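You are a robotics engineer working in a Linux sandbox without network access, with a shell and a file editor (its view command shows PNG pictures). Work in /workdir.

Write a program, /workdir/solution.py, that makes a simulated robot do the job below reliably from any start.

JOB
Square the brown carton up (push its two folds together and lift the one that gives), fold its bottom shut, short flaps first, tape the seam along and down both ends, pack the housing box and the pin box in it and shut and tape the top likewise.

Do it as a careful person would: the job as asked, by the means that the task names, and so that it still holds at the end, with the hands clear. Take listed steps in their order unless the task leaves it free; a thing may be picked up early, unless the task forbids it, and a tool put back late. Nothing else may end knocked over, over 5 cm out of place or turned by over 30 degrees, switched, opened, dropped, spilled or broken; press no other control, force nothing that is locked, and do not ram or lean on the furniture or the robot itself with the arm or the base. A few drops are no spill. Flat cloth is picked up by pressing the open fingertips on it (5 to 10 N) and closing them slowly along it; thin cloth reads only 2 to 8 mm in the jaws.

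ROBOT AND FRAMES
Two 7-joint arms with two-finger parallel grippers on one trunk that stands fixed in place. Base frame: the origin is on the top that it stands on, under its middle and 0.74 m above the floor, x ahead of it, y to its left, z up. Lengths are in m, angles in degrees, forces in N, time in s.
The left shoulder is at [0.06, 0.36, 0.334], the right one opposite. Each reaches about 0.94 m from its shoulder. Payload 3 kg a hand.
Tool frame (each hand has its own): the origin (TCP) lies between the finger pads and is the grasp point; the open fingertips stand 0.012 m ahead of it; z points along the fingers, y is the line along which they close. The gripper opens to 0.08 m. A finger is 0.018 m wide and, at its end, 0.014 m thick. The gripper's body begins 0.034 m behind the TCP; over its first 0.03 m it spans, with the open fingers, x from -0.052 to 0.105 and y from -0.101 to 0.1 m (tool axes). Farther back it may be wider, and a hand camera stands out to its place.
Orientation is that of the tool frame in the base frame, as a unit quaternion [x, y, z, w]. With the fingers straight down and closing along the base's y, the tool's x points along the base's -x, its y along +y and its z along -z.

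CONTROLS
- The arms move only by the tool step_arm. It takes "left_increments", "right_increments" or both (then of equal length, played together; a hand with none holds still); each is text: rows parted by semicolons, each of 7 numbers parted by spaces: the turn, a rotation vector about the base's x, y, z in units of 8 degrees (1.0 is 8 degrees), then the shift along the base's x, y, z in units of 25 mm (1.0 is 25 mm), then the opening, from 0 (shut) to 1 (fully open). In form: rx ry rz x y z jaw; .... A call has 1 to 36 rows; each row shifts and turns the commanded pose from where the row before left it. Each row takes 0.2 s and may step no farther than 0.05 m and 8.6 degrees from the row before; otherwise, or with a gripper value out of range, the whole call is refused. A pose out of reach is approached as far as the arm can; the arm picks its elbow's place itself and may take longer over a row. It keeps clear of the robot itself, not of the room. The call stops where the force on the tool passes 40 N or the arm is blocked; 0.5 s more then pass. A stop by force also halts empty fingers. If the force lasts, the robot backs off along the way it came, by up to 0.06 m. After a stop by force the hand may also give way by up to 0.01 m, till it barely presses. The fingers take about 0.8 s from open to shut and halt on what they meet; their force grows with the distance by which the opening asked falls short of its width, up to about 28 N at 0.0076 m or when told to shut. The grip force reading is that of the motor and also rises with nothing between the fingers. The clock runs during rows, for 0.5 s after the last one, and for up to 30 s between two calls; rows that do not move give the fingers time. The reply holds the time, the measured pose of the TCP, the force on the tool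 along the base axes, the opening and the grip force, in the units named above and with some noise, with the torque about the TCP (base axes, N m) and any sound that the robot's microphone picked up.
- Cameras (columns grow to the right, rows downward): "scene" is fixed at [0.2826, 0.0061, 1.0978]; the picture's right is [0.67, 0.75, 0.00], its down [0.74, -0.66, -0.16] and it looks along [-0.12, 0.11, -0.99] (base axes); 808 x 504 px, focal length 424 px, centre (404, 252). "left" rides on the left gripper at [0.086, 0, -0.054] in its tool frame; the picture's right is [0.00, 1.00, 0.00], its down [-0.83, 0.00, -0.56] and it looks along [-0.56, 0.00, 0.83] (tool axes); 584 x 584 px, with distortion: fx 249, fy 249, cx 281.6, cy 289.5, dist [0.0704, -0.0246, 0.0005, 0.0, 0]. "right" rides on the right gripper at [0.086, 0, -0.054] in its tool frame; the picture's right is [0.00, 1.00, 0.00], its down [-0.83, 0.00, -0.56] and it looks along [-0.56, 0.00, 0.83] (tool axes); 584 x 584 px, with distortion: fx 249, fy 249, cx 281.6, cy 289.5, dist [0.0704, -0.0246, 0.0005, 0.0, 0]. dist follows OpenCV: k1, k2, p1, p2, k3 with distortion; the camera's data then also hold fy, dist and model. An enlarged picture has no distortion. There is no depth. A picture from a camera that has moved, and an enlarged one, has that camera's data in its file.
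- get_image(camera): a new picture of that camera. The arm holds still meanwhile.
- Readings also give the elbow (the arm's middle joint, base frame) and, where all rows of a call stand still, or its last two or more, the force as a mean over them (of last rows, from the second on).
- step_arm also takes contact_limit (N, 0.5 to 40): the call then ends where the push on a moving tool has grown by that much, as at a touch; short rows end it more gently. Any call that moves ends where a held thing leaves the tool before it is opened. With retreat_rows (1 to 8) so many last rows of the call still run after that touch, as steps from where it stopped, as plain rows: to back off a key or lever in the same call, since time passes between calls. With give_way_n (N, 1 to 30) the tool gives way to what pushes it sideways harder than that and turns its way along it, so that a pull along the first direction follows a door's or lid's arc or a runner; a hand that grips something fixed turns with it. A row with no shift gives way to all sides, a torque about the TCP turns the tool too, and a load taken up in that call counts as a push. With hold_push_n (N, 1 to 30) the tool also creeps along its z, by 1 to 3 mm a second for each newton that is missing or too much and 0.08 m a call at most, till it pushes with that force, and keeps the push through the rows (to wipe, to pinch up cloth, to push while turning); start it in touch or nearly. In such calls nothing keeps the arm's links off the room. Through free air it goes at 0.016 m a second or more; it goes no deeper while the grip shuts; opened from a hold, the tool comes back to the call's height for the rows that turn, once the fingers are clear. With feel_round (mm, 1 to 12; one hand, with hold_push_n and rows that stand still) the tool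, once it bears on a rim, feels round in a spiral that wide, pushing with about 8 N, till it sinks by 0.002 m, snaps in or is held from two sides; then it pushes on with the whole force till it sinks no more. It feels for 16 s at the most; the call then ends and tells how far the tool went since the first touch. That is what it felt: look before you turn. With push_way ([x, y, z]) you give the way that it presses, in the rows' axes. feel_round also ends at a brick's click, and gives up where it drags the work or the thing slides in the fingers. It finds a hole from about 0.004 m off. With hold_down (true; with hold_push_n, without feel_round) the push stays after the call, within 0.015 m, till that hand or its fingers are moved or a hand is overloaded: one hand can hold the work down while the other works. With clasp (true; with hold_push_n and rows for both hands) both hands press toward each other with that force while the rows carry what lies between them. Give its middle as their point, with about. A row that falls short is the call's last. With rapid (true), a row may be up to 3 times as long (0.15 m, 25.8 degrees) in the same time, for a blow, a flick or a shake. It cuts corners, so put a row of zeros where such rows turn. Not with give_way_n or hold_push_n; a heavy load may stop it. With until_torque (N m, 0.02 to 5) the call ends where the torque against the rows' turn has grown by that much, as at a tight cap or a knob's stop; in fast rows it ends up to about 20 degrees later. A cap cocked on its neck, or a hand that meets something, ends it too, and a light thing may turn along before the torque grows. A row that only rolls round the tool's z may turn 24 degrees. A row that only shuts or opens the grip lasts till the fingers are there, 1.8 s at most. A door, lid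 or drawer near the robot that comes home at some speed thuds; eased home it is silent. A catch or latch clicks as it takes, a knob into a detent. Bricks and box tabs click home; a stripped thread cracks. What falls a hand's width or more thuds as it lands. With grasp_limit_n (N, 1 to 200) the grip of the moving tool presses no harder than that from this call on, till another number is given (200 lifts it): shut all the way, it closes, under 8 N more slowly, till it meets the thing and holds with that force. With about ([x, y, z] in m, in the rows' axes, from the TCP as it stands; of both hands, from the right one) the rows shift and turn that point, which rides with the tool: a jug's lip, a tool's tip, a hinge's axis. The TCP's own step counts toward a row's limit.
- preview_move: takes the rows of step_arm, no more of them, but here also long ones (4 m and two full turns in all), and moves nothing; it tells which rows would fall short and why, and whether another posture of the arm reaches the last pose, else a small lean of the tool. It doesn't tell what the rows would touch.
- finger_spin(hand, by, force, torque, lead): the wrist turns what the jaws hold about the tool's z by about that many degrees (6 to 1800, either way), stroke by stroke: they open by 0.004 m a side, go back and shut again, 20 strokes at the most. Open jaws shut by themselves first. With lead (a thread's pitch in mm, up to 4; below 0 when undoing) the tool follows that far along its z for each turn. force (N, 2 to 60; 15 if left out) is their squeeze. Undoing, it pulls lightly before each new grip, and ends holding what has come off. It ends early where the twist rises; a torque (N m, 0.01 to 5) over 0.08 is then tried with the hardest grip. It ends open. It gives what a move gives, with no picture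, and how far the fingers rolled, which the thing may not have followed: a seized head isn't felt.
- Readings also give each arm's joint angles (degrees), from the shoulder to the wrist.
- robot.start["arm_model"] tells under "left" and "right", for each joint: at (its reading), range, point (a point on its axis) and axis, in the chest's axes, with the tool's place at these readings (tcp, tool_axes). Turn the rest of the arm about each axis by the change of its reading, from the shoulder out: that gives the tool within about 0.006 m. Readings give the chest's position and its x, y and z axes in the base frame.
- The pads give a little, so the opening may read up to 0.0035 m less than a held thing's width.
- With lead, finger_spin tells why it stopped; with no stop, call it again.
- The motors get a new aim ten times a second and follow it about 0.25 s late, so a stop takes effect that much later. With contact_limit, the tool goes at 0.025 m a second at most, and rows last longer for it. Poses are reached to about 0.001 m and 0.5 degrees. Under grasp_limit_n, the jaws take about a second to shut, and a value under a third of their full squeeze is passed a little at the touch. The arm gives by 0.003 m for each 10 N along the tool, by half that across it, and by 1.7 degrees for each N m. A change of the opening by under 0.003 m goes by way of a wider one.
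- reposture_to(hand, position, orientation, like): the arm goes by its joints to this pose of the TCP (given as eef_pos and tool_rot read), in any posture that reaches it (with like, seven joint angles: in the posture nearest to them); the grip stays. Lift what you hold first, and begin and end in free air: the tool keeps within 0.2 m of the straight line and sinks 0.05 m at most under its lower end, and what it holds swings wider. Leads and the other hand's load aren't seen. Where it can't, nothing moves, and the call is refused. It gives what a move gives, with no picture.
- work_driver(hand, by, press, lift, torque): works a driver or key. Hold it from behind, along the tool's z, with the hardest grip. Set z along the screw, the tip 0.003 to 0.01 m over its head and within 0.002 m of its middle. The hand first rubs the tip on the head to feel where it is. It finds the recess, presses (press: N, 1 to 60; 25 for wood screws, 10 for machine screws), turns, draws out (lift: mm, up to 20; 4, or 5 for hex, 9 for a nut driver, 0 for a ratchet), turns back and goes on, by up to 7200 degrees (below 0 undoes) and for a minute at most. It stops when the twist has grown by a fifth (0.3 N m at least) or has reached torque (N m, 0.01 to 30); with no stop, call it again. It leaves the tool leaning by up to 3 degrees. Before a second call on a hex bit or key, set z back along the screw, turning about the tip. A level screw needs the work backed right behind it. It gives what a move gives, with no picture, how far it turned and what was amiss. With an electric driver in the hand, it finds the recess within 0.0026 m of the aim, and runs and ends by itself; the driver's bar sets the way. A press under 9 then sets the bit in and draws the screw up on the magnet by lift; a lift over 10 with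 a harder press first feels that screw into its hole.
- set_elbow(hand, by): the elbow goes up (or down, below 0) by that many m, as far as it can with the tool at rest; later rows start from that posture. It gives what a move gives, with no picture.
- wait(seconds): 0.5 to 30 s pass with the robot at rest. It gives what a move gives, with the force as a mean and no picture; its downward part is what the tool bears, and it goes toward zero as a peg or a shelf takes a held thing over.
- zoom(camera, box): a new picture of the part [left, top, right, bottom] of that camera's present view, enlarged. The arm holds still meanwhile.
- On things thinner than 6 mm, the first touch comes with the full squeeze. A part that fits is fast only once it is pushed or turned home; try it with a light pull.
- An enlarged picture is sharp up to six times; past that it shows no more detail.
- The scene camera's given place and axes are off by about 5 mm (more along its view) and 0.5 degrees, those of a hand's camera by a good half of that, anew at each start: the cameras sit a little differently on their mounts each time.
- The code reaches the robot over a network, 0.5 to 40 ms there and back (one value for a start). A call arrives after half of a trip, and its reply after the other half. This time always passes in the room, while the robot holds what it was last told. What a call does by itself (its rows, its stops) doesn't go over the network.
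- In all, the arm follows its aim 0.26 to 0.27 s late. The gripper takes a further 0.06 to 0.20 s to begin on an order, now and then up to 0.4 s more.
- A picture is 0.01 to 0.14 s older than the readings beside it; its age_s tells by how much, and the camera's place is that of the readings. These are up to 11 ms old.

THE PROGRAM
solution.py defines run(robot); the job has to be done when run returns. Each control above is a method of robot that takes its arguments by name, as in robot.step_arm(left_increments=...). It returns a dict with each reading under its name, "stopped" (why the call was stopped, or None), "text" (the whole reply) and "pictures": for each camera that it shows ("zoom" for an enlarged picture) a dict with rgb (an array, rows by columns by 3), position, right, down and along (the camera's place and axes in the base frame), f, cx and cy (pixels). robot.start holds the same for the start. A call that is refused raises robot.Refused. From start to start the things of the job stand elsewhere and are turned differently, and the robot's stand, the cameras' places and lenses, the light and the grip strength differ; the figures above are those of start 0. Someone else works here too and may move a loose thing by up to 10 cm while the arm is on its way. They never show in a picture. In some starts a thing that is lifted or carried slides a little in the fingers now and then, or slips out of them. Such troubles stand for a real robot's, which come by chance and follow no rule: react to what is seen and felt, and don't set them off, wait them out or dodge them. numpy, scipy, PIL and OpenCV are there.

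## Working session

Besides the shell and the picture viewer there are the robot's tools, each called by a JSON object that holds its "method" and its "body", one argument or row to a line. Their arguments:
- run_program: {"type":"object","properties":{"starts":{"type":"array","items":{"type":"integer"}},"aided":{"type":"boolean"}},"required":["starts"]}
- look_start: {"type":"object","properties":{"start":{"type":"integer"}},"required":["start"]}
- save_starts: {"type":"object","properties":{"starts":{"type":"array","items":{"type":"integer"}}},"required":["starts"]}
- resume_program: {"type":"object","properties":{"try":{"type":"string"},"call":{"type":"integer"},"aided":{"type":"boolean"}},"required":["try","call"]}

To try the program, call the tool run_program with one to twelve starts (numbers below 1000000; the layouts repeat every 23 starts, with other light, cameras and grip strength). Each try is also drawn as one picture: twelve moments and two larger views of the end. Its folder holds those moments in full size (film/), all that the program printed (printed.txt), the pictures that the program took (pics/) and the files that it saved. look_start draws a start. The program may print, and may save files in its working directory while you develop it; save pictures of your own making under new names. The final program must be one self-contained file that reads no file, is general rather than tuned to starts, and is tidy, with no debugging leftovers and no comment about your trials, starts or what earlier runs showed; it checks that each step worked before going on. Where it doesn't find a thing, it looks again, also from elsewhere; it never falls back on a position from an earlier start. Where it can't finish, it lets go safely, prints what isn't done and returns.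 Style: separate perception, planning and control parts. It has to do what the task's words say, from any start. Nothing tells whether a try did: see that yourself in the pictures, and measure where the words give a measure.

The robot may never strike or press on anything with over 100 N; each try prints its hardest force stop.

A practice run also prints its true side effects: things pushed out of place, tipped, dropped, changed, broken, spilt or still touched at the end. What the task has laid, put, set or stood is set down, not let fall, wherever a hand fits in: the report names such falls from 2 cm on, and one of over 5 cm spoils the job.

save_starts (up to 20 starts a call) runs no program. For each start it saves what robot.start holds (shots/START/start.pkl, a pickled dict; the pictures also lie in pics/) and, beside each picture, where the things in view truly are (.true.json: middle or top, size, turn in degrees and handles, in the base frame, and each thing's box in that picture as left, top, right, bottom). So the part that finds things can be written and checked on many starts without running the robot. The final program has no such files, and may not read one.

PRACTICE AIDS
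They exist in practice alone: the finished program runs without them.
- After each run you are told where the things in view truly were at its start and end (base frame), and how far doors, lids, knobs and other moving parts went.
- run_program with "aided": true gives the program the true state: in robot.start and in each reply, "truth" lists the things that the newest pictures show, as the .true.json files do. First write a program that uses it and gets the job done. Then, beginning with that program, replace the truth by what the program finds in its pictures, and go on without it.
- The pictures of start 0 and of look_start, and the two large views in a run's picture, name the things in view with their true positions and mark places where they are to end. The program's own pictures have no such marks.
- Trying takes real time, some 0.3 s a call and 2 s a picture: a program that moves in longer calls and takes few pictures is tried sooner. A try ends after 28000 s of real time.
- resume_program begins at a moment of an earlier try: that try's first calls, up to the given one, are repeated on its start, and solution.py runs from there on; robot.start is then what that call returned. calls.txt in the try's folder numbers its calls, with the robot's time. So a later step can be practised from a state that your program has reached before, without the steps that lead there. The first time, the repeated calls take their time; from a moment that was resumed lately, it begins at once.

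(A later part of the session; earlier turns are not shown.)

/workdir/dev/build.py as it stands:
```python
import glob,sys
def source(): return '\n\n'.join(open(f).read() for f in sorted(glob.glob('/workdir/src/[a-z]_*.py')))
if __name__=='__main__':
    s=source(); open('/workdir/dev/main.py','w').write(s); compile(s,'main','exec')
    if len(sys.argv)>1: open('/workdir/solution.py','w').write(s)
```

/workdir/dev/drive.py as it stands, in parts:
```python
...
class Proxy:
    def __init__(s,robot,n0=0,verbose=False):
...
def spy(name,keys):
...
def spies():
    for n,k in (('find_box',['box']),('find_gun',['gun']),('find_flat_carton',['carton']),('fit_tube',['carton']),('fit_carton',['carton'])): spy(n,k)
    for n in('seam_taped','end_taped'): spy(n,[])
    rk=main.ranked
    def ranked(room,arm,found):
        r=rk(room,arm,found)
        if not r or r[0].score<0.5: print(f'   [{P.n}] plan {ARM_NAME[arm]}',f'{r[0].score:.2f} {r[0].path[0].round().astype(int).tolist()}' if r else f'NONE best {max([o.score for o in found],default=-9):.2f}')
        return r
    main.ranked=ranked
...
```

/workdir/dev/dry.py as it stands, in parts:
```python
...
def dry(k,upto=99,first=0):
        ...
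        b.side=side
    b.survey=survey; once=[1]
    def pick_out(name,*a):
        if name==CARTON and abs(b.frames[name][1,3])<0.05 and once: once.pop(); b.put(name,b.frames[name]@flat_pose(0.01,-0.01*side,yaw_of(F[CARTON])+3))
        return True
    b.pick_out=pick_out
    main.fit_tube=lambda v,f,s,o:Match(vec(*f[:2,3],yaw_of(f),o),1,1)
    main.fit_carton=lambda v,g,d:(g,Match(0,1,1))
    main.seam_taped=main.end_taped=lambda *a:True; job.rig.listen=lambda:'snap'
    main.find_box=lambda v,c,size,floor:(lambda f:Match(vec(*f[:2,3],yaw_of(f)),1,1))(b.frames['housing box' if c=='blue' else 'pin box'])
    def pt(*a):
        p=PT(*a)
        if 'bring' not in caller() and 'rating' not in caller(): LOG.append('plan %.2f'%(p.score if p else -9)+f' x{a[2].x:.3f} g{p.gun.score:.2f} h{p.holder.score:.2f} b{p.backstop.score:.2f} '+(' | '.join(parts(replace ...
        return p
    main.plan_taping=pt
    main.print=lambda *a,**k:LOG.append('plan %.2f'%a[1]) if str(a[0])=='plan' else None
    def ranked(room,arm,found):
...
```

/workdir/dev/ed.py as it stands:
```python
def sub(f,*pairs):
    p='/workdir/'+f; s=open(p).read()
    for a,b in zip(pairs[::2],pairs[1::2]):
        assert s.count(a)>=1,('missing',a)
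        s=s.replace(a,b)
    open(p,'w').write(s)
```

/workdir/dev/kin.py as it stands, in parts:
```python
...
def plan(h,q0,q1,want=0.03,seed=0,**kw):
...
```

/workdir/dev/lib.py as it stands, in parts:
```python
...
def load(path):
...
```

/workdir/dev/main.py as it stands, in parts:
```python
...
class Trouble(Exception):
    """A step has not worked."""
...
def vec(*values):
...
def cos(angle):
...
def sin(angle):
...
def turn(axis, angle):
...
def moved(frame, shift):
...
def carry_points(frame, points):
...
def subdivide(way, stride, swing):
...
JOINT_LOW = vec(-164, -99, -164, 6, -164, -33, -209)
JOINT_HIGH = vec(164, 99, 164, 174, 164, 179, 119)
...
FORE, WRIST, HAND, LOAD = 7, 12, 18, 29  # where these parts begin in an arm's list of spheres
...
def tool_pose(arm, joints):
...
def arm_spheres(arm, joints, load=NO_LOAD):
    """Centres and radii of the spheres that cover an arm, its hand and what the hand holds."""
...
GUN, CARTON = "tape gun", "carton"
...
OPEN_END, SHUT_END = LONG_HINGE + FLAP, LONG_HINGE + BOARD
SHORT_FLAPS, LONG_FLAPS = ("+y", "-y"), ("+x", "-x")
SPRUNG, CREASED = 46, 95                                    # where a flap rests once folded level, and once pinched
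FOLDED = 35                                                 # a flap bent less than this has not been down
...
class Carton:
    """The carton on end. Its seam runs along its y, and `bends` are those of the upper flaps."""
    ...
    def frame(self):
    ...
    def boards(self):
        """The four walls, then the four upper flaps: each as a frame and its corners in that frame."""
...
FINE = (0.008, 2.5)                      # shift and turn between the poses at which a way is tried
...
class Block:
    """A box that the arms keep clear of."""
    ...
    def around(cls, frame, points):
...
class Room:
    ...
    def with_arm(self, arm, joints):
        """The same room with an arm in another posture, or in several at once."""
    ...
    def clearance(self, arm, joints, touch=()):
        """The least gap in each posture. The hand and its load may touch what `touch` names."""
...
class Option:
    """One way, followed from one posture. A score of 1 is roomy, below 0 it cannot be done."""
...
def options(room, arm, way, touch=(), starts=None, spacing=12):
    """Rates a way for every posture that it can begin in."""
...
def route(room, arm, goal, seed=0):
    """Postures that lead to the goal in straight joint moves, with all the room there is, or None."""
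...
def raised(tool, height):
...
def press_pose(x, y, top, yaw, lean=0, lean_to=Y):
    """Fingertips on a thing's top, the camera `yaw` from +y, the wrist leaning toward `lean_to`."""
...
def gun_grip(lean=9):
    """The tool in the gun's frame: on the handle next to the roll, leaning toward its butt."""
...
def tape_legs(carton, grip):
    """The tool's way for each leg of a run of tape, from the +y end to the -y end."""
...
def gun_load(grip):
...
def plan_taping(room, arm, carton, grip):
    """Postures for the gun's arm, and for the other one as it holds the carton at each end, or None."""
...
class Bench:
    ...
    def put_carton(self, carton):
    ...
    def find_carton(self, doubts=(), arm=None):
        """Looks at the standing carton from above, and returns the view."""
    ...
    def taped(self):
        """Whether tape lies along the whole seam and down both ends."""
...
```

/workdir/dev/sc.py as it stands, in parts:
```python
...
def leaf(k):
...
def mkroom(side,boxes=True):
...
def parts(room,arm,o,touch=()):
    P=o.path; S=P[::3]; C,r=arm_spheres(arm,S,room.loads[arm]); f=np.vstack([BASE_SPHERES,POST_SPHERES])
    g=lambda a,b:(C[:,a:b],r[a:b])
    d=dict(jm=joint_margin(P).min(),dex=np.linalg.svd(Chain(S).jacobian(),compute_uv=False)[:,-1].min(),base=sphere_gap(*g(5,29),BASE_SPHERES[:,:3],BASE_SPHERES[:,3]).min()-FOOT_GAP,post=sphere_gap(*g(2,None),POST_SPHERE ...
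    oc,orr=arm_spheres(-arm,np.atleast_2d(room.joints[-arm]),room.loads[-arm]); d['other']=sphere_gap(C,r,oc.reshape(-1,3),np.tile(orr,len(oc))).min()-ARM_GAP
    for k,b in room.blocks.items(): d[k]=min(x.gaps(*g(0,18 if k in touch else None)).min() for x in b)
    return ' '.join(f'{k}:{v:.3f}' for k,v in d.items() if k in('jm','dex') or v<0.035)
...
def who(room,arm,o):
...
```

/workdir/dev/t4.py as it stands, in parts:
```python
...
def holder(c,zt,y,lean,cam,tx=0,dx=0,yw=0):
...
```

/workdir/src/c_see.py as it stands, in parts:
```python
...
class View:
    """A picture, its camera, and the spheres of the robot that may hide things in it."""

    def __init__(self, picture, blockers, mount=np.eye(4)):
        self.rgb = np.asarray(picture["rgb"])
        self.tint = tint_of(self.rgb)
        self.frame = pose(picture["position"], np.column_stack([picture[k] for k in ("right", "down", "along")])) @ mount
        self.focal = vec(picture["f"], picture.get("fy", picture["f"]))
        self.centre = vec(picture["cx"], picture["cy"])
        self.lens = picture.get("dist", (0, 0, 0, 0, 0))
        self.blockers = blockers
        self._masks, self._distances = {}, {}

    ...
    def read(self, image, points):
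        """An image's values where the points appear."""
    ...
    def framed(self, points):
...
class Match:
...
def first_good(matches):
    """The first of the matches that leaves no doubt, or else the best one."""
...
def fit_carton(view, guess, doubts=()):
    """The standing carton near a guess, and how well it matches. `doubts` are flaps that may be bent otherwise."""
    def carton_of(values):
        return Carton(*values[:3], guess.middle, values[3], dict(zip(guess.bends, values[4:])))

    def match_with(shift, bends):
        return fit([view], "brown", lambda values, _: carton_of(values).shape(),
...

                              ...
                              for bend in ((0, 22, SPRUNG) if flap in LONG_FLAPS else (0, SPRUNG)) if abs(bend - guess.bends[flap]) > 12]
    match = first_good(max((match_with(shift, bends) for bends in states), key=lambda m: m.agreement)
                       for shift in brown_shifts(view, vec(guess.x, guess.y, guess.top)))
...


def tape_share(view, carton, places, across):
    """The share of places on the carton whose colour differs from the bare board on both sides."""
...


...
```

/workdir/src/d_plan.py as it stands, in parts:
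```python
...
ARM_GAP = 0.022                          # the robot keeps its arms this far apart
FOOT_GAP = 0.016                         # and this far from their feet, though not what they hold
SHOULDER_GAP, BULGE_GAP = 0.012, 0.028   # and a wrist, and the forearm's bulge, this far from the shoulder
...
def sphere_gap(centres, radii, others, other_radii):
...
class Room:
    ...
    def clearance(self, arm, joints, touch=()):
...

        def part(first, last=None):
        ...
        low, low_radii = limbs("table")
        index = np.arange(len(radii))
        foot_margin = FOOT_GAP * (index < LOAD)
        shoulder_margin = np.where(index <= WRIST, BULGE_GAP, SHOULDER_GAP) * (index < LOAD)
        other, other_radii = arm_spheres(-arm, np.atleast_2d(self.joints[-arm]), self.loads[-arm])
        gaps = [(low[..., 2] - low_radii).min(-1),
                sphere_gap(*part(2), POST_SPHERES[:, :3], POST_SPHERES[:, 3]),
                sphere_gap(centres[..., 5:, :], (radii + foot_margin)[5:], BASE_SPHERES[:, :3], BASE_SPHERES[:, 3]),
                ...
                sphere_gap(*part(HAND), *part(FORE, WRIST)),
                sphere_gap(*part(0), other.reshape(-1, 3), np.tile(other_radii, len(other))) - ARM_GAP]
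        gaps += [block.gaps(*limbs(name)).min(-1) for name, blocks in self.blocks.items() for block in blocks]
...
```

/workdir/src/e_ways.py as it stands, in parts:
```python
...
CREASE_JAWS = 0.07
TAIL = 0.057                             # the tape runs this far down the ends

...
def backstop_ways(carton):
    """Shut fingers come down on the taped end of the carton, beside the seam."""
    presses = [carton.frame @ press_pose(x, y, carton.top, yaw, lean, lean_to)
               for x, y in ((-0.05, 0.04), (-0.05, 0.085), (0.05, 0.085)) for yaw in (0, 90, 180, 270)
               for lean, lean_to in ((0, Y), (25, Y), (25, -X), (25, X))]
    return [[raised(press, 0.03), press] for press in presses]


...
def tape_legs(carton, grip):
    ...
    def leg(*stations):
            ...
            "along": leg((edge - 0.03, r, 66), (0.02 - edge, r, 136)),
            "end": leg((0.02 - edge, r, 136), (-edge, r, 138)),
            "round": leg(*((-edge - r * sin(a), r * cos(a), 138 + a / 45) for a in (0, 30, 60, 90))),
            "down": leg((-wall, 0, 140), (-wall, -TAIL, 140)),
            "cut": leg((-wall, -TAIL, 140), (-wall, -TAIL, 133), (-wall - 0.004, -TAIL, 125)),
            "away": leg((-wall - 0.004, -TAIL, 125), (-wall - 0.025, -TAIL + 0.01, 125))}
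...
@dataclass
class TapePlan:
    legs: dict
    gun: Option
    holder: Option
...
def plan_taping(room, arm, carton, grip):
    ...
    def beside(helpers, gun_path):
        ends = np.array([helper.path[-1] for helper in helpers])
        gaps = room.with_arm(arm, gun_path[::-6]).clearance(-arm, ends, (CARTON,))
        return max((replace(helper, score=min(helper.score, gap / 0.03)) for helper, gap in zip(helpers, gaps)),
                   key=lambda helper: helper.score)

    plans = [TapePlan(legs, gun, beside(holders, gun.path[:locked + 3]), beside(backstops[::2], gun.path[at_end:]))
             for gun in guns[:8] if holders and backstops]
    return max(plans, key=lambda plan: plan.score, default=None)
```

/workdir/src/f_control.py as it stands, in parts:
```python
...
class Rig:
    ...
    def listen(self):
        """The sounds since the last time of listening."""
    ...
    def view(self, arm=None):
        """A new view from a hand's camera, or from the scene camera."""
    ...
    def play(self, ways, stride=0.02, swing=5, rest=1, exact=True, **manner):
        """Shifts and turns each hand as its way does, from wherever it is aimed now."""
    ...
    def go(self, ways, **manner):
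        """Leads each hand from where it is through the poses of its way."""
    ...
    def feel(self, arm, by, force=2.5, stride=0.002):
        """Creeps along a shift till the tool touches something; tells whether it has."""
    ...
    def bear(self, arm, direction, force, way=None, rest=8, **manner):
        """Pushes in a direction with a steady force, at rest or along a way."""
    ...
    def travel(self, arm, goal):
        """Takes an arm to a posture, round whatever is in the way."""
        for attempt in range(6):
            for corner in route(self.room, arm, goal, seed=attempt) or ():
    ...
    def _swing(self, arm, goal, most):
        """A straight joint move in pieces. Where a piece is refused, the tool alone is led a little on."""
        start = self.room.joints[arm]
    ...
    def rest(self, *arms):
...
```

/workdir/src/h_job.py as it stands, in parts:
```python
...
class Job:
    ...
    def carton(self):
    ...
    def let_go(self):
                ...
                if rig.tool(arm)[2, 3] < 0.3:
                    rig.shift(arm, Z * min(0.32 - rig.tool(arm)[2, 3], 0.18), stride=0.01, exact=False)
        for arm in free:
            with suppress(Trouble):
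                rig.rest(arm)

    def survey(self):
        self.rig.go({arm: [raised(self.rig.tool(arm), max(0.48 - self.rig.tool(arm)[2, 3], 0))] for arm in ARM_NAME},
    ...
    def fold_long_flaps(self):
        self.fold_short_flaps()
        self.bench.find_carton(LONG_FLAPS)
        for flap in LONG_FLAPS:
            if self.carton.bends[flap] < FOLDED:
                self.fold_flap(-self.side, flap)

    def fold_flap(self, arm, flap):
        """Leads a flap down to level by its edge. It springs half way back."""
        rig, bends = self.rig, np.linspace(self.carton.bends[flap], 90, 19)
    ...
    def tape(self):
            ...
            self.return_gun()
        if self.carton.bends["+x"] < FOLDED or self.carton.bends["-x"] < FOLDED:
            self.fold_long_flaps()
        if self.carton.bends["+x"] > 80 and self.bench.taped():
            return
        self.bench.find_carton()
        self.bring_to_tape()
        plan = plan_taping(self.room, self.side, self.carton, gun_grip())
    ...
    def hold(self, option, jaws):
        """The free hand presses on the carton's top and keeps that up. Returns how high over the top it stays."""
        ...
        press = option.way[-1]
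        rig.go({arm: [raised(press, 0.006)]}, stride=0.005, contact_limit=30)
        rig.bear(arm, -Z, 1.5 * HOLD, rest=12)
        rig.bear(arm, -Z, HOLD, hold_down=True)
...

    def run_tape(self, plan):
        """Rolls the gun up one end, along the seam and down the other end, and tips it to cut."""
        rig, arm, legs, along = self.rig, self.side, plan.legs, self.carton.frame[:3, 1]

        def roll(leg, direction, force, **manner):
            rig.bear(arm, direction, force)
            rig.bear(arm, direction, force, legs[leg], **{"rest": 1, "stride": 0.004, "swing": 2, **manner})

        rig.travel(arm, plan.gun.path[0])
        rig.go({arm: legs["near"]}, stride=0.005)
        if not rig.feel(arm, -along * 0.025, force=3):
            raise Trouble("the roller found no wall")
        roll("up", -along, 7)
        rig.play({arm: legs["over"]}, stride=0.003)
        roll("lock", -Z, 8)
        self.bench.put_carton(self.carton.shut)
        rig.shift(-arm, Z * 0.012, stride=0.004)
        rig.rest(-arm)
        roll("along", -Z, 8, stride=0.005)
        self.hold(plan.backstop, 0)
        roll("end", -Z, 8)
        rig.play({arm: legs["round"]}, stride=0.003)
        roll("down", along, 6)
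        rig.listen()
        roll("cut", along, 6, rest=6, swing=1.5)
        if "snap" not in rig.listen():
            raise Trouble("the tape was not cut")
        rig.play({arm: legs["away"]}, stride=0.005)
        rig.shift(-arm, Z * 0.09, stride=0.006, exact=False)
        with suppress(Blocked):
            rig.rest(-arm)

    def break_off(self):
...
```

```bash
cd /workdir/dev; sed -n 546,560p ../runs/077_start1/calls.txt | cut -c1-330; cat > t1.py <<'E'
from sc import *
import pickle
k,n,job=pickle.load(open('/workdir/runs/077_start1/state_6.pkl','rb'))
room=job.room; c=replace(job.carton,x=0.191,y=0.024,yaw=0.5).shut
room.blocks[CARTON]=[Block.around(*b) for b in c.boards()]; room.blocks.pop(GUN); room.loads[1]=gun_load(gun_grip())
a=vec(-50,-36,28,133,78,123,-110); g=vec(-11,19,102,138,-53,60,-56)
room.joints={1:vec(41,33,20,90,55,112,99),-1:a}
print(room.clearance(-1,np.array([a,g])), who(room,-1,Option(0,0,a[None])))
for s in range(4):
    t=time.time(); r=route(room,-1,g,s); print(time.time()-t,r and [ (q.round().astype(int).tolist()) for q in r])
E
python3 t1.py
```

```text
546 1211.3 s reposture_to
547 1212.6 s reposture_to
548 1213.9 s reposture_to
549 1215.1 s reposture_to
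550 1216.4 s reposture_to
551 1217.7 s reposture_to
552 1219.0 s reposture_to
553 1220.1 s reposture_to
554 1221.2 s reposture_to
555 1222.5 s reposture_to
556 1223.8 s reposture_to
557 1228.9 s reposture_to
558 1230.2 s reposture_to
559 1231.5 s step_arm
560 1234.1 s step_arm
[-0.0119  0.0272] base:0.278@0/1 s5-3 self:0.245@0/1 s22-0 other:-0.012@0/1 s27-12
9.8675537109375 None
15.132384300231934 None
14.69344449043274 None
11.468470573425293 [[-69, -33, 24, 130, 76, 108, -112], [49, -34, -2, 109, 89, 140, -55], [-2, -21, 63, 81, 98, 151, -40], [-9, 51, 132, 100, 6, 138, -34], [-11, 19, 102, 138, -53, 60, -56]]
```

```bash
cd /workdir/dev; cat > t1.py <<'E'
from sc import *
import pickle,itertools
def case(side,mid,x,boxes):
    room=mkroom(side,False)
    if side<0: room.blocks={15:leaf(15)}
    c=Carton(x,0.024*side,side-2,mid).shut
    room.blocks[CARTON]=[Block.around(*b) for b in c.boards()]; room.loads[side]=gun_load(gun_grip())
    p=plan_taping(room,side,c,gun_grip()); legs=p.legs
    counts=np.cumsum([len(subdivide(leg,*FINE))-1 for leg in legs.values()]); at=counts[4]; lk=counts[3]
    print('side',side,'mid',mid,'x',x,'gun %.2f hold %.2f back %.2f'%(p.gun.score,p.holder.score,p.backstop.score),p.holder.path[-1].round().astype(int).tolist())
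    R=[]; r2=room.with_arm(side,p.gun.path[at]); rs=room.with_arm(side,p.gun.path[lk:at+1:4]); rl=room.with_arm(side,p.gun.path[lk])
    for px,y,yaw,(lean,to) in itertools.product((0,-0.025,-0.05),(0.045,0.085),(0,90,180,270),((0,Y),(20,Y),(20,-Y),(20,-X),(20,X))):
        if lean and abs((turn(Z,yaw)@X)@to)>0.5: continue
        if px<-0.03 and yaw in (0,180): continue
        pr=c.frame@press_pose(px,y if yaw in(0,180) else y-0.01,c.top,yaw,lean,to)
        O=[o for o in options(r2,-side,[raised(pr,0.03),pr],(CARTON,)) if o.score>0]
        if not O: continue
        g=room.with_arm(side,p.gun.path[at::4]).clearance(-side,np.array([o.path[-1] for o in O]),(CARTON,))/0.03
        s=np.minimum(g,[o.score for o in O]); i=s.argmax(); R.append((round(s[i],2),round(g[i],2),px,y,yaw,lean,to,O[i].path[0].round().astype(int).tolist(),O[i]))
    rng=np.random.default_rng(0)
    for r in sorted(R,key=lambda r:-r[0])[:6]:
        t=time.time(); g=r[-1].path[0]
        V=np.clip(g+rng.normal(0,1,(1500,7))*rng.uniform(5,35,(1500,1)),JOINT_LOW+8,JOINT_HIGH-8); cv=np.concatenate([rs.clearance(-side,v) for v in np.split(V,10)]); V,cv=V[cv>0.01],cv[cv>0.01]
        cl=np.array([r2.clearance(-side,np.linspace(v,g,16)[:-1]).min() for v in V]); s=np.minimum(cl,cv)
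        if not len(V): print('  ',*r[:-1],'none'); continue
        i=s.argmax(); t1=time.time(); ro=route(rl.with_arm(-side,p.holder.path[0]),-side,V[i])
        print('  ',*r[:-1],len(V),'wait',V[i].round().astype(int).tolist(),'%.3f %.3f'%(cv[i],cl[i]),tool_pose(-side,V[i])[:3,3].round(2),'route',ro and len(ro),'%.1f %.1f'%(t1-t,time.time()-t1))
for a in ((1,OPEN_END,0.19),(1,OPEN_END,0.205),(1,SHUT_END,0.205)): case(*a,0)
E
python3 t1.py | cut -c1-220
```

```text
side 1 mid 0.1365 x 0.19 gun 0.59 hold 1.48 back 0.52 [-21, 59, 103, 145, -57, 101, 9]
   0.7 0.7 -0.025 0.085 90 20 [-1. -0. -0.] [-135, 7, -143, 142, -23, 44, 100] 123 wait [-132, 72, -156, 161, -69, -9, 81] 0.014 0.014 [0.05 0.02 0.57] route 4 0.3 3.4
   0.7 0.7 -0.025 0.085 270 20 [-1. -0. -0.] [-135, 7, -143, 142, -23, 44, -80] 114 wait [-110, 63, -156, 163, -12, 16, -68] 0.038 0.013 [0.03 0.03 0.53] route 5 0.3 1.3
   0.41 0.5 -0.05 0.045 90 20 [-1. -0. -0.] [55, -14, 31, 150, -19, 43, 100] 153 wait [55, -65, 40, 166, -29, 33, 111] 0.015 0.009 [0.12 0.   0.43] route 3 0.4 0.2
   0.41 0.5 -0.05 0.045 270 20 [-1. -0. -0.] [55, -14, 31, 150, -19, 43, -80] 177 wait [107, -41, -11, 156, -25, 21, -95] 0.017 0.013 [0.   0.08 0.44] route 3 0.4 0.2
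   0.39 0.44 -0.05 0.085 90 20 [-1. -0. -0.] [55, -7, 30, 142, -24, 45, 103] 172 wait [39, -71, 31, 141, 15, 96, 111] 0.039 0.018 [ 0.07 -0.11  0.49] route 3 0.4 0.1
   0.39 0.44 -0.05 0.085 270 20 [-1. -0. -0.] [55, -7, 30, 142, -24, 45, -77] 151 wait [70, -91, 6, 149, -28, 102, -79] 0.084 0.016 [ 0.17 -0.29  0.55] route 3 0.4 0.3
side 1 mid 0.1365 x 0.205 gun 0.26 hold 1.48 back -1.06 [83, -11, -8, 150, -22, 67, -26]
side 1 mid 0.05450000000000001 x 0.205 gun 0.90 hold 1.48 back 1.30 [-17, 71, 90, 146, -73, 104, 13]
   1.36 1.36 -0.05 0.085 270 20 [-1. -0. -0.] [17, 13, 65, 141, -50, 42, -57] 97 wait [12, 22, 76, 145, -66, 33, -77] 0.020 0.020 [0.05 0.11 0.14] route 4 0.4 0.3
   0.98 0.99 -0.025 0.085 270 20 [-1. -0. -0.] [11, 16, 68, 140, -54, 44, -58] 90 wait [16, 37, 76, 136, -59, 38, -70] 0.011 0.011 [0.01 0.15 0.16] route 3 0.3 0.1
   0.69 0.7 0 0.085 270 20 [-1. -0. -0.] [33, 9, 43, 141, -46, 37, -66] 101 wait [52, -16, 89, 166, -26, 16, -39] 0.030 -0.045 [-0.16 -0.11  0.09] route 3 0.3 1.1
   0.5 0.64 -0.05 0.045 270 20 [-1. -0. -0.] [-125, 0, -154, 150, -38, 33, -66] 124 wait [-119, 11, -156, 159, -40, -5, -58] 0.018 0.018 [0.04 0.11 0.24] route 5 0.4 5.7
   0.21 0.22 -0.025 0.085 0 20 [-0. -1. -0.] [161, 29, -78, 145, 80, 29, 108] 49 wait [156, 6, -63, 126, 50, 74, 35] 0.023 -0.004 [-0.09  0.12  0.28] route 5 0.3 0.6
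   0.21 0.22 -0.025 0.085 180 20 [-0. -1. -0.] [161, 29, -78, 145, 80, 29, -72] 43 wait [156, -23, -46, 123, 64, 21, -42] 0.033 -0.017 [-0.1   0.22  0.56] route 4 0.3 0.6
```

```bash
cd /workdir; python3 - <<'E'
import sys; sys.path.insert(0,'dev')
from ed import sub
sub('src/d_plan.py','''        index = np.arange(len(radii))
        foot_margin = FOOT_GAP * (index < LOAD)
        shoulder_margin = np.where(index <= WRIST, BULGE_GAP, SHOULDER_GAP) * (index < LOAD)
        other, other_radii = arm_spheres(-arm, np.atleast_2d(self.joints[-arm]), self.loads[-arm])
''','''        index = np.arange(len(radii))
        foot_margin = FOOT_GAP * (index < LOAD)
        shoulder_margin = np.where(index <= WRIST, BULGE_GAP, SHOULDER_GAP) * (index < LOAD)
        other, other_radii = arm_spheres(-arm, np.atleast_2d(self.joints[-arm]), self.loads[-arm])
        other_radii = np.tile(other_radii + ARM_GAP * (np.arange(len(other_radii)) < LOAD), len(other))
''','''sphere_gap(*part(0), other.reshape(-1, 3), np.tile(other_radii, len(other))) - ARM_GAP]''','''sphere_gap(centres, radii - ARM_GAP * (index >= LOAD), other.reshape(-1, 3), other_radii)]''')
E
python3 dev/build.py; cd dev; cat > t1.py <<'E'
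from sc import *
import pickle,itertools
def case(side,mid,x,boxes):
    room=mkroom(side,False)
    if side<0: room.blocks={15:leaf(15)}
    c=Carton(x,0.024*side,side-2,mid).shut
    room.blocks[CARTON]=[Block.around(*b) for b in c.boards()]; room.loads[side]=gun_load(gun_grip())
    p=plan_taping(room,side,c,gun_grip()); legs=p.legs
    counts=np.cumsum([len(subdivide(leg,*FINE))-1 for leg in legs.values()]); at=counts[4]
    print('side',side,'mid',mid,'x',x,'gun %.2f hold %.2f back %.2f'%(p.gun.score,p.holder.score,p.backstop.score),p.holder.path[-1].round().astype(int).tolist())
    R=[]; r2=room.with_arm(side,p.gun.path[at])
    for px,y,yaw,(lean,to) in itertools.product((0,-0.02,-0.04),(0.05,0.085),(0,90,180,270),((0,Y),(20,Y),(20,-Y),(20,-X),(20,X))):
        if lean and abs((turn(Z,yaw)@X)@to)>0.5: continue
        pr=c.frame@press_pose(px,y if yaw in(0,180) else y-0.01,c.top,yaw,lean,to)
        O=[o for o in options(r2,-side,[raised(pr,0.2),pr],(CARTON,)) if o.score>0]
        if not O: continue
        g=room.with_arm(side,p.gun.path[at::4]).clearance(-side,np.array([o.path[-1] for o in O]),(CARTON,))/0.03
        s=np.minimum(g,[o.score for o in O]); i=s.argmax(); R.append((round(s[i],2),round(g[i],2),px,y,yaw,lean,to,O[i].path[0].round().astype(int).tolist(),O[i].path[-1].round().astype(int).tolist(),O[i]))
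    for r in sorted(R,key=lambda r:-r[0])[:6]:
        t=time.time(); ro=route(r2,-side,r[-1].path[0]); print('  ',*r[:-1],parts(r2,-side,r[-1],(CARTON,)),who(r2,-side,r[-1]).split('other')[1],'route',ro and len(ro),'%.1f'%(time.time()-t))
for a in ((1,OPEN_END,0.18),(1,OPEN_END,0.19),(1,OPEN_END,0.2),(1,SHUT_END,0.205)): case(*a,0)
E
python3 t1.py | cut -c1-220
```

```text
side 1 mid 0.1365 x 0.18 gun 0.68 hold 1.48 back 0.58 [90, -7, -11, 145, -19, 68, -23]
   0.57 0.57 -0.04 0.05 90 20 [-1. -0. -0.] [70, -25, 15, 134, -15, 69, 90] [66, -8, 19, 149, -28, 40, 107] jm:11.891 dex:0.122 post:0.017 other:0.005 :0.005@18/26 s18-33 route 4 0.4
   0.57 0.57 -0.04 0.05 270 20 [-1. -0. -0.] [70, -25, 15, 134, -15, 69, -90] [66, -8, 19, 149, -28, 40, -73] jm:24.725 dex:0.122 post:0.017 other:0.005 :0.005@18/26 s22-33 route 3 0.3
   0.47 0.67 -0.02 0.05 90 20 [-1. -0. -0.] [68, -24, 15, 134, -15, 68, 88] [63, -8, 19, 149, -28, 39, 105] jm:14.028 dex:0.119 post:0.031 other:-0.009 :-0.009@18/26 s18-33 route 3 0.2
   0.47 0.67 -0.02 0.05 270 20 [-1. -0. -0.] [68, -24, 15, 134, -15, 68, -92] [63, -8, 19, 149, -28, 39, -75] jm:24.800 dex:0.119 post:0.031 other:-0.009 :-0.009@18/26 s22-33 route 3 0.3
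   0.46 0.61 -0.04 0.085 180 20 [-0. -1. -0.] [27, -38, 45, 138, 40, 56, -38] [18, -12, 68, 152, 44, 17, -42] jm:22.381 dex:0.066 post:0.022 other:0.007 :0.007@13/26 s23-33 route 4 0.4
   0.32 0.34 -0.02 0.085 180 20 [-0. -1. -0.] [16, -42, 50, 136, 47, 61, -45] [3, -20, 80, 149, 59, 25, -55] jm:25.117 dex:0.081 post:0.030 other:-0.001 :-0.001@13/26 s23-33 route 3 0.1
side 1 mid 0.1365 x 0.19 gun 0.87 hold 1.48 back 0.73 [89, -6, -12, 145, -20, 68, -24]
   0.05 0.21 -0.04 0.05 180 20 [-0. -1. -0.] [59, -33, 16, 145, 18, 49, -24] [64, -11, 18, 159, 27, 13, -32] jm:14.819 dex:0.065 other:-0.020 :-0.020@13/26 s23-33 route 3 0.1
side 1 mid 0.1365 x 0.2 gun 0.75 hold 1.48 back 0.77 [88, -6, -12, 144, -21, 68, -25]
   0.12 0.63 -0.04 0.05 90 20 [-1. -0. -0.] [42, -30, 37, 134, -2, 66, 78] [31, -12, 52, 150, -18, 37, 97] jm:21.603 dex:0.082 post:0.014 other:0.001 :0.001@0/26 s16-5 route 5 0.1
   0.12 0.63 -0.04 0.05 270 20 [-1. -0. -0.] [42, -30, 37, 134, -2, 66, -102] [31, -12, 52, 150, -18, 37, -83] jm:24.111 dex:0.082 post:0.014 other:0.001 :0.001@0/26 s16-5 route 2 0.2
   0.05 0.11 -0.04 0.05 180 20 [-0. -1. -0.] [67, -32, 8, 145, 12, 48, -22] [72, -10, 7, 159, 22, 12, -30] jm:14.879 dex:0.063 other:-0.020 :-0.020@13/26 s23-33 route 2 0.1
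side 1 mid 0.05450000000000001 x 0.205 gun 0.90 hold 1.48 back 1.30 [-17, 71, 90, 146, -73, 104, 13]
   0.91 1.13 -0.04 0.05 270 20 [-1. -0. -0.] [72, -20, 11, 142, -20, 56, -86] [67, 6, 11, 148, -45, 30, -60] jm:24.701 dex:0.092 other:0.005 :0.005@18/26 s22-33 route 3 0.6
   0.6 1.09 -0.04 0.085 270 20 [-1. -0. -0.] [-26, 31, 117, 133, -50, 74, -64] [14, 26, 67, 139, -66, 48, -48] jm:33.651 dex:0.063 other:0.015 :0.015@0/26 s15-5 route 4 0.3
   0.55 0.76 -0.04 0.085 180 20 [-0. -1. -0.] [14, -38, 59, 143, 53, 50, -50] [-34, -22, 120, 144, 82, 18, -75] jm:25.579 dex:0.050 post:0.031 other:0.007 :0.007@13/26 s23-33 route 3 0.4
   0.47 0.48 -0.02 0.05 270 20 [-1. -0. -0.] [95, -19, -13, 141, -29, 58, -82] [92, 6, -16, 148, -42, 28, -65] jm:25.164 dex:0.092 other:-0.009 :-0.009@18/26 s22-33 route 3 0.6
   0.4 0.4 -0.02 0.05 90 20 [-1. -0. -0.] [-53, 26, 138, 140, -41, 66, 108] [-51, -9, 129, 149, -32, 24, 108] jm:7.285 dex:0.072 post:0.029 other:-0.009 :-0.009@18/26 s18-33 route 7 0.5
   0.38 0.38 -0.04 0.085 90 20 [-1. -0. -0.] [-51, 18, 137, 135, -36, 63, 107] [-53, -13, 134, 144, -24, 26, 105] jm:10.228 dex:0.083 post:0.016 other:0.015 :0.015@0/26 s15-5 route 3 0.6
```

```bash
cd /workdir/dev; cat > t1.py <<'E'
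from sc import *
import pickle,itertools
def case(side,mid,x,boxes):
    room=mkroom(side,False)
    if side<0: room.blocks={15:leaf(15)}
    c=Carton(x,0.024*side,side-2,mid).shut
    room.blocks[CARTON]=[Block.around(*b) for b in c.boards()]; room.loads[side]=gun_load(gun_grip())
    legs=tape_legs(c,gun_grip()); counts=np.cumsum([len(subdivide(leg,*FINE))-1 for leg in legs.values()]); at=counts[4]
    guns=[g for g in options(room,side,sum(legs.values(),[]),(CARTON,),spacing=4) if g.score>0][:8]
    print('side',side,'mid',mid,'x',x,[round(g.score,2) for g in guns]); t=time.time(); H=[]
    for px,y,(yaw,lean,to),off in itertools.product((-0.02,-0.045),(0.04,0.075),((90,20,-X),(270,20,-X),(90,30,-X),(270,30,-X),(0,20,-Y),(180,20,-Y),(0,0,Y),(180,0,Y)),((0,0),(0,0.05),(-0.035,0),(0,-0.05))):
        pr=c.frame@press_pose(px,y,c.top,yaw,lean,to)
        H+=[(o,(px,y,yaw,lean,off)) for o in options(room,-side,[moved(pr,(*off,0.2)),raised(pr,0.03),pr],(CARTON,)) if o.score>0.3]
    R=[]
    for gi,g in enumerate(guns):
        if g.score<0.4: continue
        a=room.with_arm(side,g.path[at::4]).clearance(-side,np.array([o.path[-1] for o,_ in H]),(CARTON,))/0.03
        for (o,k),a1 in zip(H,a):
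            if a1>0.3: R.append((round(min(g.score,o.score,a1,room.with_arm(side,g.path[at]).clearance(-side,o.path[::3],(CARTON,)).min()/0.03),2),gi,k,g,o))
    seen=set()
    for r in sorted(R,key=lambda r:-r[0]):
        k=r[2]; key=(k[2]%180,k[3],k[4])
        if key in seen or len(seen)>5: continue
        seen.add(key); print('  ',*r[:3],r[3].path[at].round().astype(int).tolist(),r[4].path[-1].round().astype(int).tolist())
    print('  t',round(time.time()-t),len(H))
for a in ((1,OPEN_END,0.19),(1,OPEN_END,0.2),(1,SHUT_END,0.2)): case(*a,0)
E
python3 t1.py | cut -c1-220
```

```text
side 1 mid 0.1365 x 0.19 [np.float64(0.87), np.float64(0.76), np.float64(0.69), np.float64(0.57), np.float64(0.57), np.float64(0.48), np.float64(0.46), np.float64(0.34)]
   0.81 0 (-0.045, 0.04, 270, 30, (-0.035, 0)) [45, 28, 14, 94, 56, 116, 92] [-14, 25, 104, 145, -64, 65, -46]
   0.69 2 (-0.045, 0.04, 90, 20, (0, 0)) [33, 30, 28, 95, 51, 112, 95] [66, -8, 18, 149, -28, 40, 107]
   0.69 2 (-0.045, 0.04, 270, 20, (0, -0.05)) [33, 30, 28, 95, 51, 112, 95] [-16, 34, 103, 145, -63, 64, -50]
   0.69 2 (-0.045, 0.04, 270, 30, (0, 0)) [33, 30, 28, 95, 51, 112, 95] [-15, 23, 105, 145, -62, 63, -46]
   0.69 2 (-0.045, 0.075, 270, 30, (0, -0.05)) [33, 30, 28, 95, 51, 112, 95] [-2, 23, 92, 139, -62, 64, -47]
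   0.66 2 (-0.045, 0.075, 270, 20, (-0.035, 0)) [33, 30, 28, 95, 51, 112, 95] [-19, 8, 103, 142, -40, 46, -64]
  t 4 1718
side 1 mid 0.1365 x 0.2 [np.float64(0.75), np.float64(0.66), np.float64(0.29), np.float64(0.29), np.float64(0.17), np.float64(0.17), np.float64(0.17), np.float64(0.13)]
   0.75 0 (-0.045, 0.04, 90, 20, (0, -0.05)) [38, 30, 21, 93, 53, 115, 94] [63, -8, 20, 149, -28, 39, 105]
   0.75 0 (-0.045, 0.04, 270, 20, (-0.035, 0)) [38, 30, 21, 93, 53, 115, 94] [-22, 26, 105, 146, -57, 57, -54]
   0.75 0 (-0.045, 0.04, 270, 30, (-0.035, 0)) [38, 30, 21, 93, 53, 115, 94] [-15, 25, 104, 145, -64, 65, -47]
   0.75 0 (-0.045, 0.04, 270, 30, (0, -0.05)) [38, 30, 21, 93, 53, 115, 94] [-10, 36, 101, 144, -71, 73, -43]
   0.57 0 (-0.045, 0.04, 270, 30, (0, 0)) [38, 30, 21, 93, 53, 115, 94] [-16, 24, 105, 145, -63, 63, -47]
   0.34 0 (-0.045, 0.04, 180, 20, (-0.035, 0)) [38, 30, 21, 93, 53, 115, 94] [20, -23, 65, 156, 62, 25, -58]
  t 3 1800
side 1 mid 0.05450000000000001 x 0.2 [np.float64(0.9), np.float64(0.9), np.float64(0.9), np.float64(0.9), np.float64(0.9), np.float64(0.9), np.float64(0.9), np.float64(0.9)]
   0.9 0 (-0.02, 0.075, 270, 20, (0, -0.05)) [30, 39, 32, 95, 44, 106, 91] [57, 11, 20, 141, -46, 33, -61]
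   0.9 0 (-0.02, 0.075, 270, 30, (0, 0)) [30, 39, 32, 95, 44, 106, 91] [15, 29, 68, 138, -76, 59, -40]
   0.9 0 (-0.02, 0.075, 270, 30, (0, -0.05)) [30, 39, 32, 95, 44, 106, 91] [69, 11, 13, 140, -57, 39, -49]
   0.9 0 (-0.045, 0.04, 270, 20, (0, 0)) [30, 39, 32, 95, 44, 106, 91] [70, 5, 10, 149, -44, 31, -60]
   0.88 0 (-0.02, 0.04, 270, 30, (0, 0.05)) [30, 39, 32, 95, 44, 106, 91] [5, 28, 76, 144, -77, 59, -39]
   0.86 0 (-0.045, 0.04, 270, 30, (-0.035, 0)) [30, 39, 32, 95, 44, 106, 91] [16, 18, 68, 145, -69, 51, -39]
  t 5 1374
```

```bash
cd /workdir; python3 dev/sheet.py 78_1 344,345,366 -c 3 -h 500
```

```text
['/workdir/runs/078_start1'] 3
```

View /workdir/view/a.png

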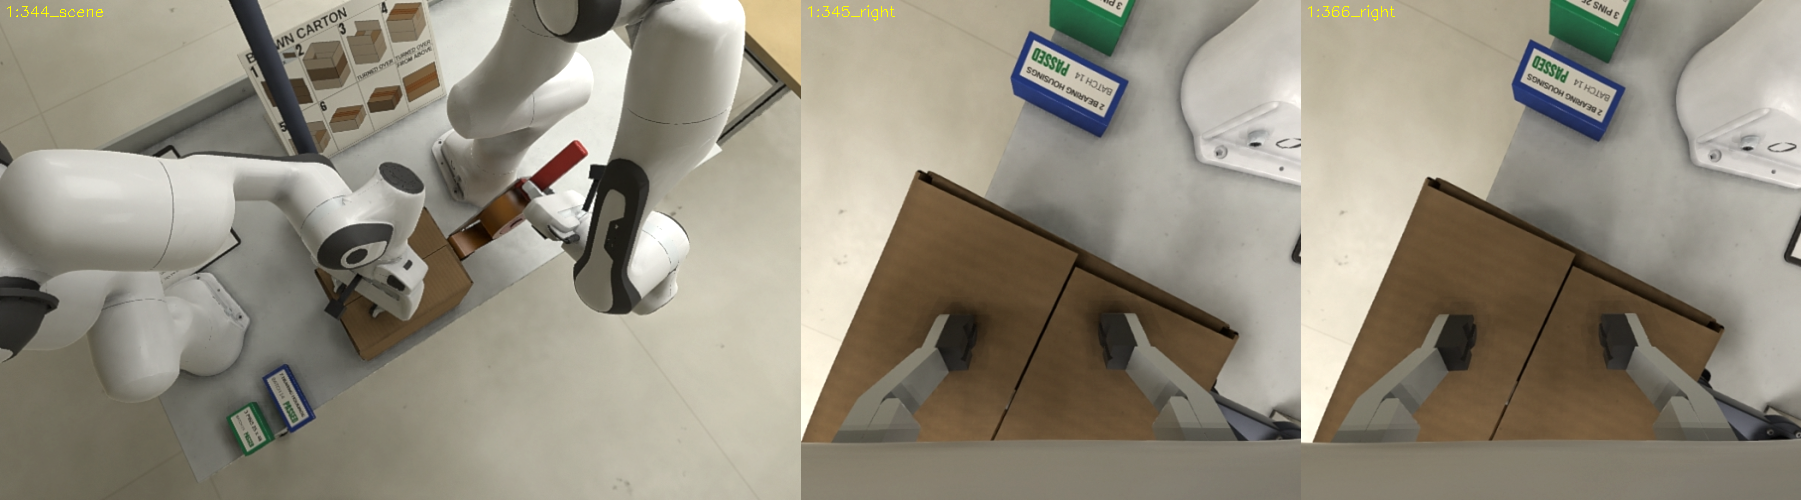

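```bash
cd /workdir; cp -r src src_ctx10; python3 - <<'E'
import sys; sys.path.insert(0,'dev')
from ed import sub
sub('src/c_see.py','''    def __init__(self, picture, blockers, mount=np.eye(4)):''','''    def __init__(self, picture, blockers):''',
''' for k in ("right", "down", "along")])) @ mount''',''' for k in ("right", "down", "along")]))''',
'''    match = first_good(max((match_with(shift, bends)''','''    if doubts == LONG_FLAPS:
        states += [{**guess.bends, **dict.fromkeys(doubts, bend)} for bend in (SPRUNG, 90)]
    match = first_good(max((match_with(shift, bends)''',
'''def tape_share(view''','''def on_seam(view, carton):
    """The carton, set so that its seam lies on the dark gap between the shut flaps if that is to be seen."""
    red = view.rgb[..., 0].astype(np.float32) + 5
    gloom = cv2.GaussianBlur(1 - red / cv2.morphologyEx(red, cv2.MORPH_CLOSE, np.ones((13, 13))), (0, 0), 1)
    seam = np.linspace((0, -0.11, carton.top), (0, 0.11, carton.top), 56)
    seam = seam[view.framed(carry_points(carton.frame, seam))]
    cartons = [replace(carton, x=carton.x + shift, yaw=carton.yaw + skew)
               for shift in np.arange(-0.025, 0.025, 0.0005) for skew in np.arange(-6, 6, 0.25)]
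    darkness = view.read(gloom, np.array([carry_points(trial.frame, seam) for trial in cartons])).mean(1)
    return cartons[darkness.argmax()] if darkness.max() > 0.2 else carton


def tape_share(view''')
sub('src/e_ways.py','TAIL = 0.057 ','TAIL = 0.047 ',
'''    """Shut fingers come down on the taped end of the carton, beside the seam."""
    presses = [carton.frame @ press_pose(x, y, carton.top, yaw, lean, lean_to)
               for x, y in ((-0.05, 0.04), (-0.05, 0.085), (0.05, 0.085)) for yaw in (0, 90, 180, 270)
               for lean, lean_to in ((0, Y), (25, Y), (25, -X), (25, X))]
    return [[raised(press, 0.03), press] for press in presses]
''','''    """Open fingers come down from high up on the taped end of the carton, behind the gun."""
    presses = [carton.frame @ press_pose(x, y, carton.top, yaw, lean, -X) for x, y in ((-0.04, 0.04), (-0.015, 0.07))
               for yaw, lean in ((0, 0), (180, 0), (90, 20), (270, 20), (270, 30))]
    return [[moved(press, start), raised(press, 0.03), press]
            for press in presses for start in ((0, 0, 0.2), (-0.035, 0, 0.2), (0, -0.05, 0.2))]
''',
'''            "end": leg((0.02 - edge, r, 136), (-edge, r, 138)),
            "round": leg(*((-edge - r * sin(a), r * cos(a), 138 + a / 45) for a in (0, 30, 60, 90))),
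            "down": leg((-wall, 0, 140), (-wall, -TAIL, 140)),
''','''            "end": leg((0.02 - edge, r, 136), (0.007 - edge, r, 137)),
            "round": leg((0.007 - edge, r, 137), (-edge, r + 0.005, 138), (-wall, r, 139), (-wall - 0.004, -0.004, 140)),
            "down": leg((-wall, -0.004, 140), (-wall, -TAIL, 140)),
''',
'''class TapePlan:
    legs: dict
''','''class TapePlan:
''',
'''        ends = np.array([helper.path[-1] for helper in helpers])
        gaps = room.with_arm(arm, gun_path[::-6]).clearance(-arm, ends, (CARTON,))
        return max((replace(helper, score=min(helper.score, gap / 0.03)) for helper, gap in zip(helpers, gaps)),
                   key=lambda helper: helper.score)

    plans = [TapePlan(legs, gun, beside(holders, gun.path[:locked + 3]), beside(backstops[::2], gun.path[at_end:]))
''','''        def scores(joints):
            return room.with_arm(arm, gun_path[::-6]).clearance(-arm, joints, (CARTON,)) / 0.03

        at_work = np.minimum(scores(np.array([helper.path[-1] for helper in helpers])), [helper.score for helper in helpers])
        return max((replace(helpers[i], score=min(at_work[i], scores(helpers[i].path[::3]).min()))
                    for i in np.argsort(-at_work)[:40]), key=lambda helper: helper.score)

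    plans = [TapePlan(gun, beside(holders, gun.path[:locked + 3]), beside(backstops, gun.path[at_end:]))
''')
sub('src/f_control.py','for attempt in range(6):','for attempt in range(10):',
'''        """A straight joint move in pieces. Where a piece is refused, the tool alone is led a little on."""''','''        """A straight joint move in pieces; tells whether the arm has kept to it.

        Where a piece is refused, the tool alone is led a little on.
        """''',
'''exact=False)
                return False
        return True
''','''exact=False)
                return False
            if np.abs(self.room.joints[arm] - joints).max() > 20:
                return False
        return True
''')
sub('src/h_job.py','''        if self.carton.bends["+x"] < FOLDED or self.carton.bends["-x"] < FOLDED:
            self.fold_long_flaps()
        if self.carton.bends["+x"] > 80 and self.bench.taped():
            return
        self.bench.find_carton()
''','''        self.bench.find_carton(LONG_FLAPS)
        least = min(self.carton.bends[flap] for flap in LONG_FLAPS)
        if least > 80 and self.bench.taped():
            return
        if least < FOLDED:
            self.fold_long_flaps()
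''',
'''        rig.go({arm: [raised(press, 0.006)]}, stride=0.005, contact_limit=30)
''','''        rig.go({arm: option.way[1:-1]}, stride=0.01)
        rig.go({arm: [raised(press, 0.006)]}, stride=0.005, contact_limit=30)
''',
'''    def run_tape(self, plan):
        """Rolls the gun up one end, along the seam and down the other end, and tips it to cut."""
        rig, arm, legs, along = self.rig, self.side, plan.legs, self.carton.frame[:3, 1]

        def roll(leg, direction, force, **manner):
            rig.bear(arm, direction, force)
            rig.bear(arm, direction, force, legs[leg], **{"rest": 1, "stride": 0.004, "swing": 2, **manner})

        rig.travel(arm, plan.gun.path[0])
        rig.go({arm: legs["near"]}, stride=0.005)
        if not rig.feel(arm, -along * 0.025, force=3):
            raise Trouble("the roller found no wall")
        roll("up", -along, 7)
        rig.play({arm: legs["over"]}, stride=0.003)
        roll("lock", -Z, 8)
        self.bench.put_carton(self.carton.shut)
        rig.shift(-arm, Z * 0.012, stride=0.004)
        rig.rest(-arm)
        roll("along", -Z, 8, stride=0.005)
        self.hold(plan.backstop, 0)
        roll("end", -Z, 8)
        rig.play({arm: legs["round"]}, stride=0.003)
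        roll("down", along, 6)
        rig.listen()
        roll("cut", along, 6, rest=6, swing=1.5)
        if "snap" not in rig.listen():
            raise Trouble("the tape was not cut")
        rig.play({arm: legs["away"]}, stride=0.005)
        rig.shift(-arm, Z * 0.09, stride=0.006, exact=False)
        with suppress(Blocked):
            rig.rest(-arm)
''','''    def release(self, option):
        self.rig.go({-self.side: [raised(option.way[-1], 0.012), *option.way[-2::-1]]}, stride=0.008, exact=False)
        self.rig.rest(-self.side)

    def run_tape(self, plan):
        """Rolls the gun up one end, along the seam and down the other end, and tips it to cut."""
        rig, arm = self.rig, self.side
        self.bench.put_carton(on_seam(rig.view(-arm), self.carton))
        legs, along = tape_legs(self.carton, gun_grip()), self.carton.frame[:3, 1]

        def roll(leg, direction, force, **manner):
            rig.bear(arm, direction, force, rest=12)
            rig.bear(arm, direction, force, legs[leg], **{"rest": 1, "stride": 0.003, "swing": 2, **manner})

        def roll_on_wall(leg, direction):
            if not rig.feel(arm, direction * 0.025, force=3):
                raise Trouble("the roller found no wall")
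            roll(leg, direction, 7.5)

        rig.travel(arm, plan.gun.path[0])
        rig.go({arm: legs["near"]}, stride=0.005)
        rig.listen()
        roll_on_wall("up", -along)
        rig.play({arm: legs["over"]}, stride=0.003)
        roll("lock", -Z, 9)
        if rig.listen().count("rip") < 3:
            raise Trouble("the tape does not stick")
        self.bench.put_carton(self.carton.shut)
        self.release(plan.holder)
        roll("along", -Z, 9, stride=0.004)
        self.hold(plan.backstop, 0.05)
        roll("end", -Z, 9)
        rig.play({arm: legs["round"]}, stride=0.003)
        rig.listen()
        roll_on_wall("down", along)
        roll("cut", along, 7.5, rest=6, swing=1.5)
        if "snap" not in rig.listen():
            raise Trouble("the tape was not cut")
        rig.play({arm: legs["away"]}, stride=0.005)
        with suppress(Blocked):
            self.release(plan.backstop)
''')
s=open('dev/dry.py').read()
s=s.replace("job.rig.listen=lambda:'snap'","job.rig.listen=lambda:'rip rip rip snap'; main.on_seam=lambda v,c:c")
open('dev/dry.py','w').write(s)
s=open('dev/drive.py').read()
s=s.replace("for n in('seam_taped','end_taped'): spy(n,[])","for n in('seam_taped','end_taped','on_seam'): spy(n,[])")
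open('dev/drive.py','w').write(s)
s=open('dev/sc.py').read()
s=s.replace("d['other']=sphere_gap(C,r,oc.reshape(-1,3),np.tile(orr,len(oc))).min()-ARM_GAP","d['other']=sphere_gap(C,r-ARM_GAP*(np.arange(len(r))>=LOAD),oc.reshape(-1,3),np.tile(orr+ARM_GAP*(np.arange(len(orr))<LOAD),len(oc))).min()")
open('dev/sc.py','w').write(s)
E
python3 dev/build.py; cd dev; cat > t2.py <<'E'
from sc import *
import json,pickle
def load(f):
    p=json.load(open(f+'.json')); p['rgb']=cv2.imread(f+'.png')[...,::-1].copy(); return View(p,np.zeros((1,4)))
v=load('/workdir/runs/078_start1/pics/345_right')
t=time.time(); print(on_seam(v,Carton(0.192,0.027,0.2,OPEN_END)),time.time()-t)
v=load('/workdir/runs/078_start1/pics/405_right'); print(on_seam(v,Carton(0.192,0.027,0.2,OPEN_END)))
E
python3 t2.py; cd ..; sh dev/d2.sh 1,4 15,13 | grep -vE "raise_walls|reach_box" | cut -c1-250
```

```text
Carton(x=np.float64(0.18850000000000003), y=0.027, yaw=np.float64(0.2), middle=0.1365, shear=0.0, bends={'+y': 0.0, '-y': 0.0, '+x': 0.0, '-x': 0.0}) 0.08287811279296875
Carton(x=0.192, y=0.027, yaw=0.2, middle=0.1365, shear=0.0, bends={'+y': 0.0, '-y': 0.0, '+x': 0.0, '-x': 0.0})
== 1 side 1 30s
   plan 0.58 x0.180 g0.55 h1.48 b0.57 
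   plan 0.80 x0.190 g0.77 h1.27 b0.76 
== 4 side -1 45s
   square_up/draw_flat_carton/align_flat_carton/begin_both/paired 0.20 jm:3.261 dex:0.058 post:0.025 other:-0.039
   plan 0.69 x0.190 g0.83 h0.65 b1.14 
   plan 0.46 x0.205 g0.78 h0.43 b0.76 
== 15 side -1 50s
   plan 0.69 x0.190 g0.83 h0.65 b1.14 
   plan 0.23 x0.190 g0.21 h0.51 b0.70 jm:17.622 dex:0.073 base:0.030 self:0.012 other:-0.051 pin box:0.023 leaflet:0.006 | jm:23.056 dex:0.014 post:0.030 carton:0.018 | jm:11.233 dex:0.102 post:0.024
   !tape/run_tape/release err0.006 jm22 gap0.023
== 13 side -1 41s
   plan 0.69 x0.190 g0.83 h0.65 b1.14 
   tape/take_gun/free_gun 0.25 jm:5.174 dex:0.064 base:0.006 tape gun:0.001
   tape/take_gun 0.22 jm:6.339 dex:0.016 base:0.007 tape gun:-0.030
   !tape/take_gun err0.006 jm4 gap0.005
   tape/return_gun 0.22 jm:6.339 dex:0.016 base:0.007 leaflet:0.015
   !tape/return_gun/set_down err0.005 jm6 gap0.007
   !tape/return_gun err0.005 jm4 gap0.005
   plan 0.23 x0.180 g0.30 h0.21 b0.66 jm:15.858 dex:0.077 base:0.021 self:0.012 other:-0.051 pin box:0.023 leaflet:0.006 | jm:13.573 dex:0.017 post:0.021 carton:0.018 | jm:10.532 dex:0.100 post:0.022
   !tape/run_tape/roll err0.000 jm39 gap-0.002
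   !tape/run_tape/release err0.004 jm14 gap-0.003
```

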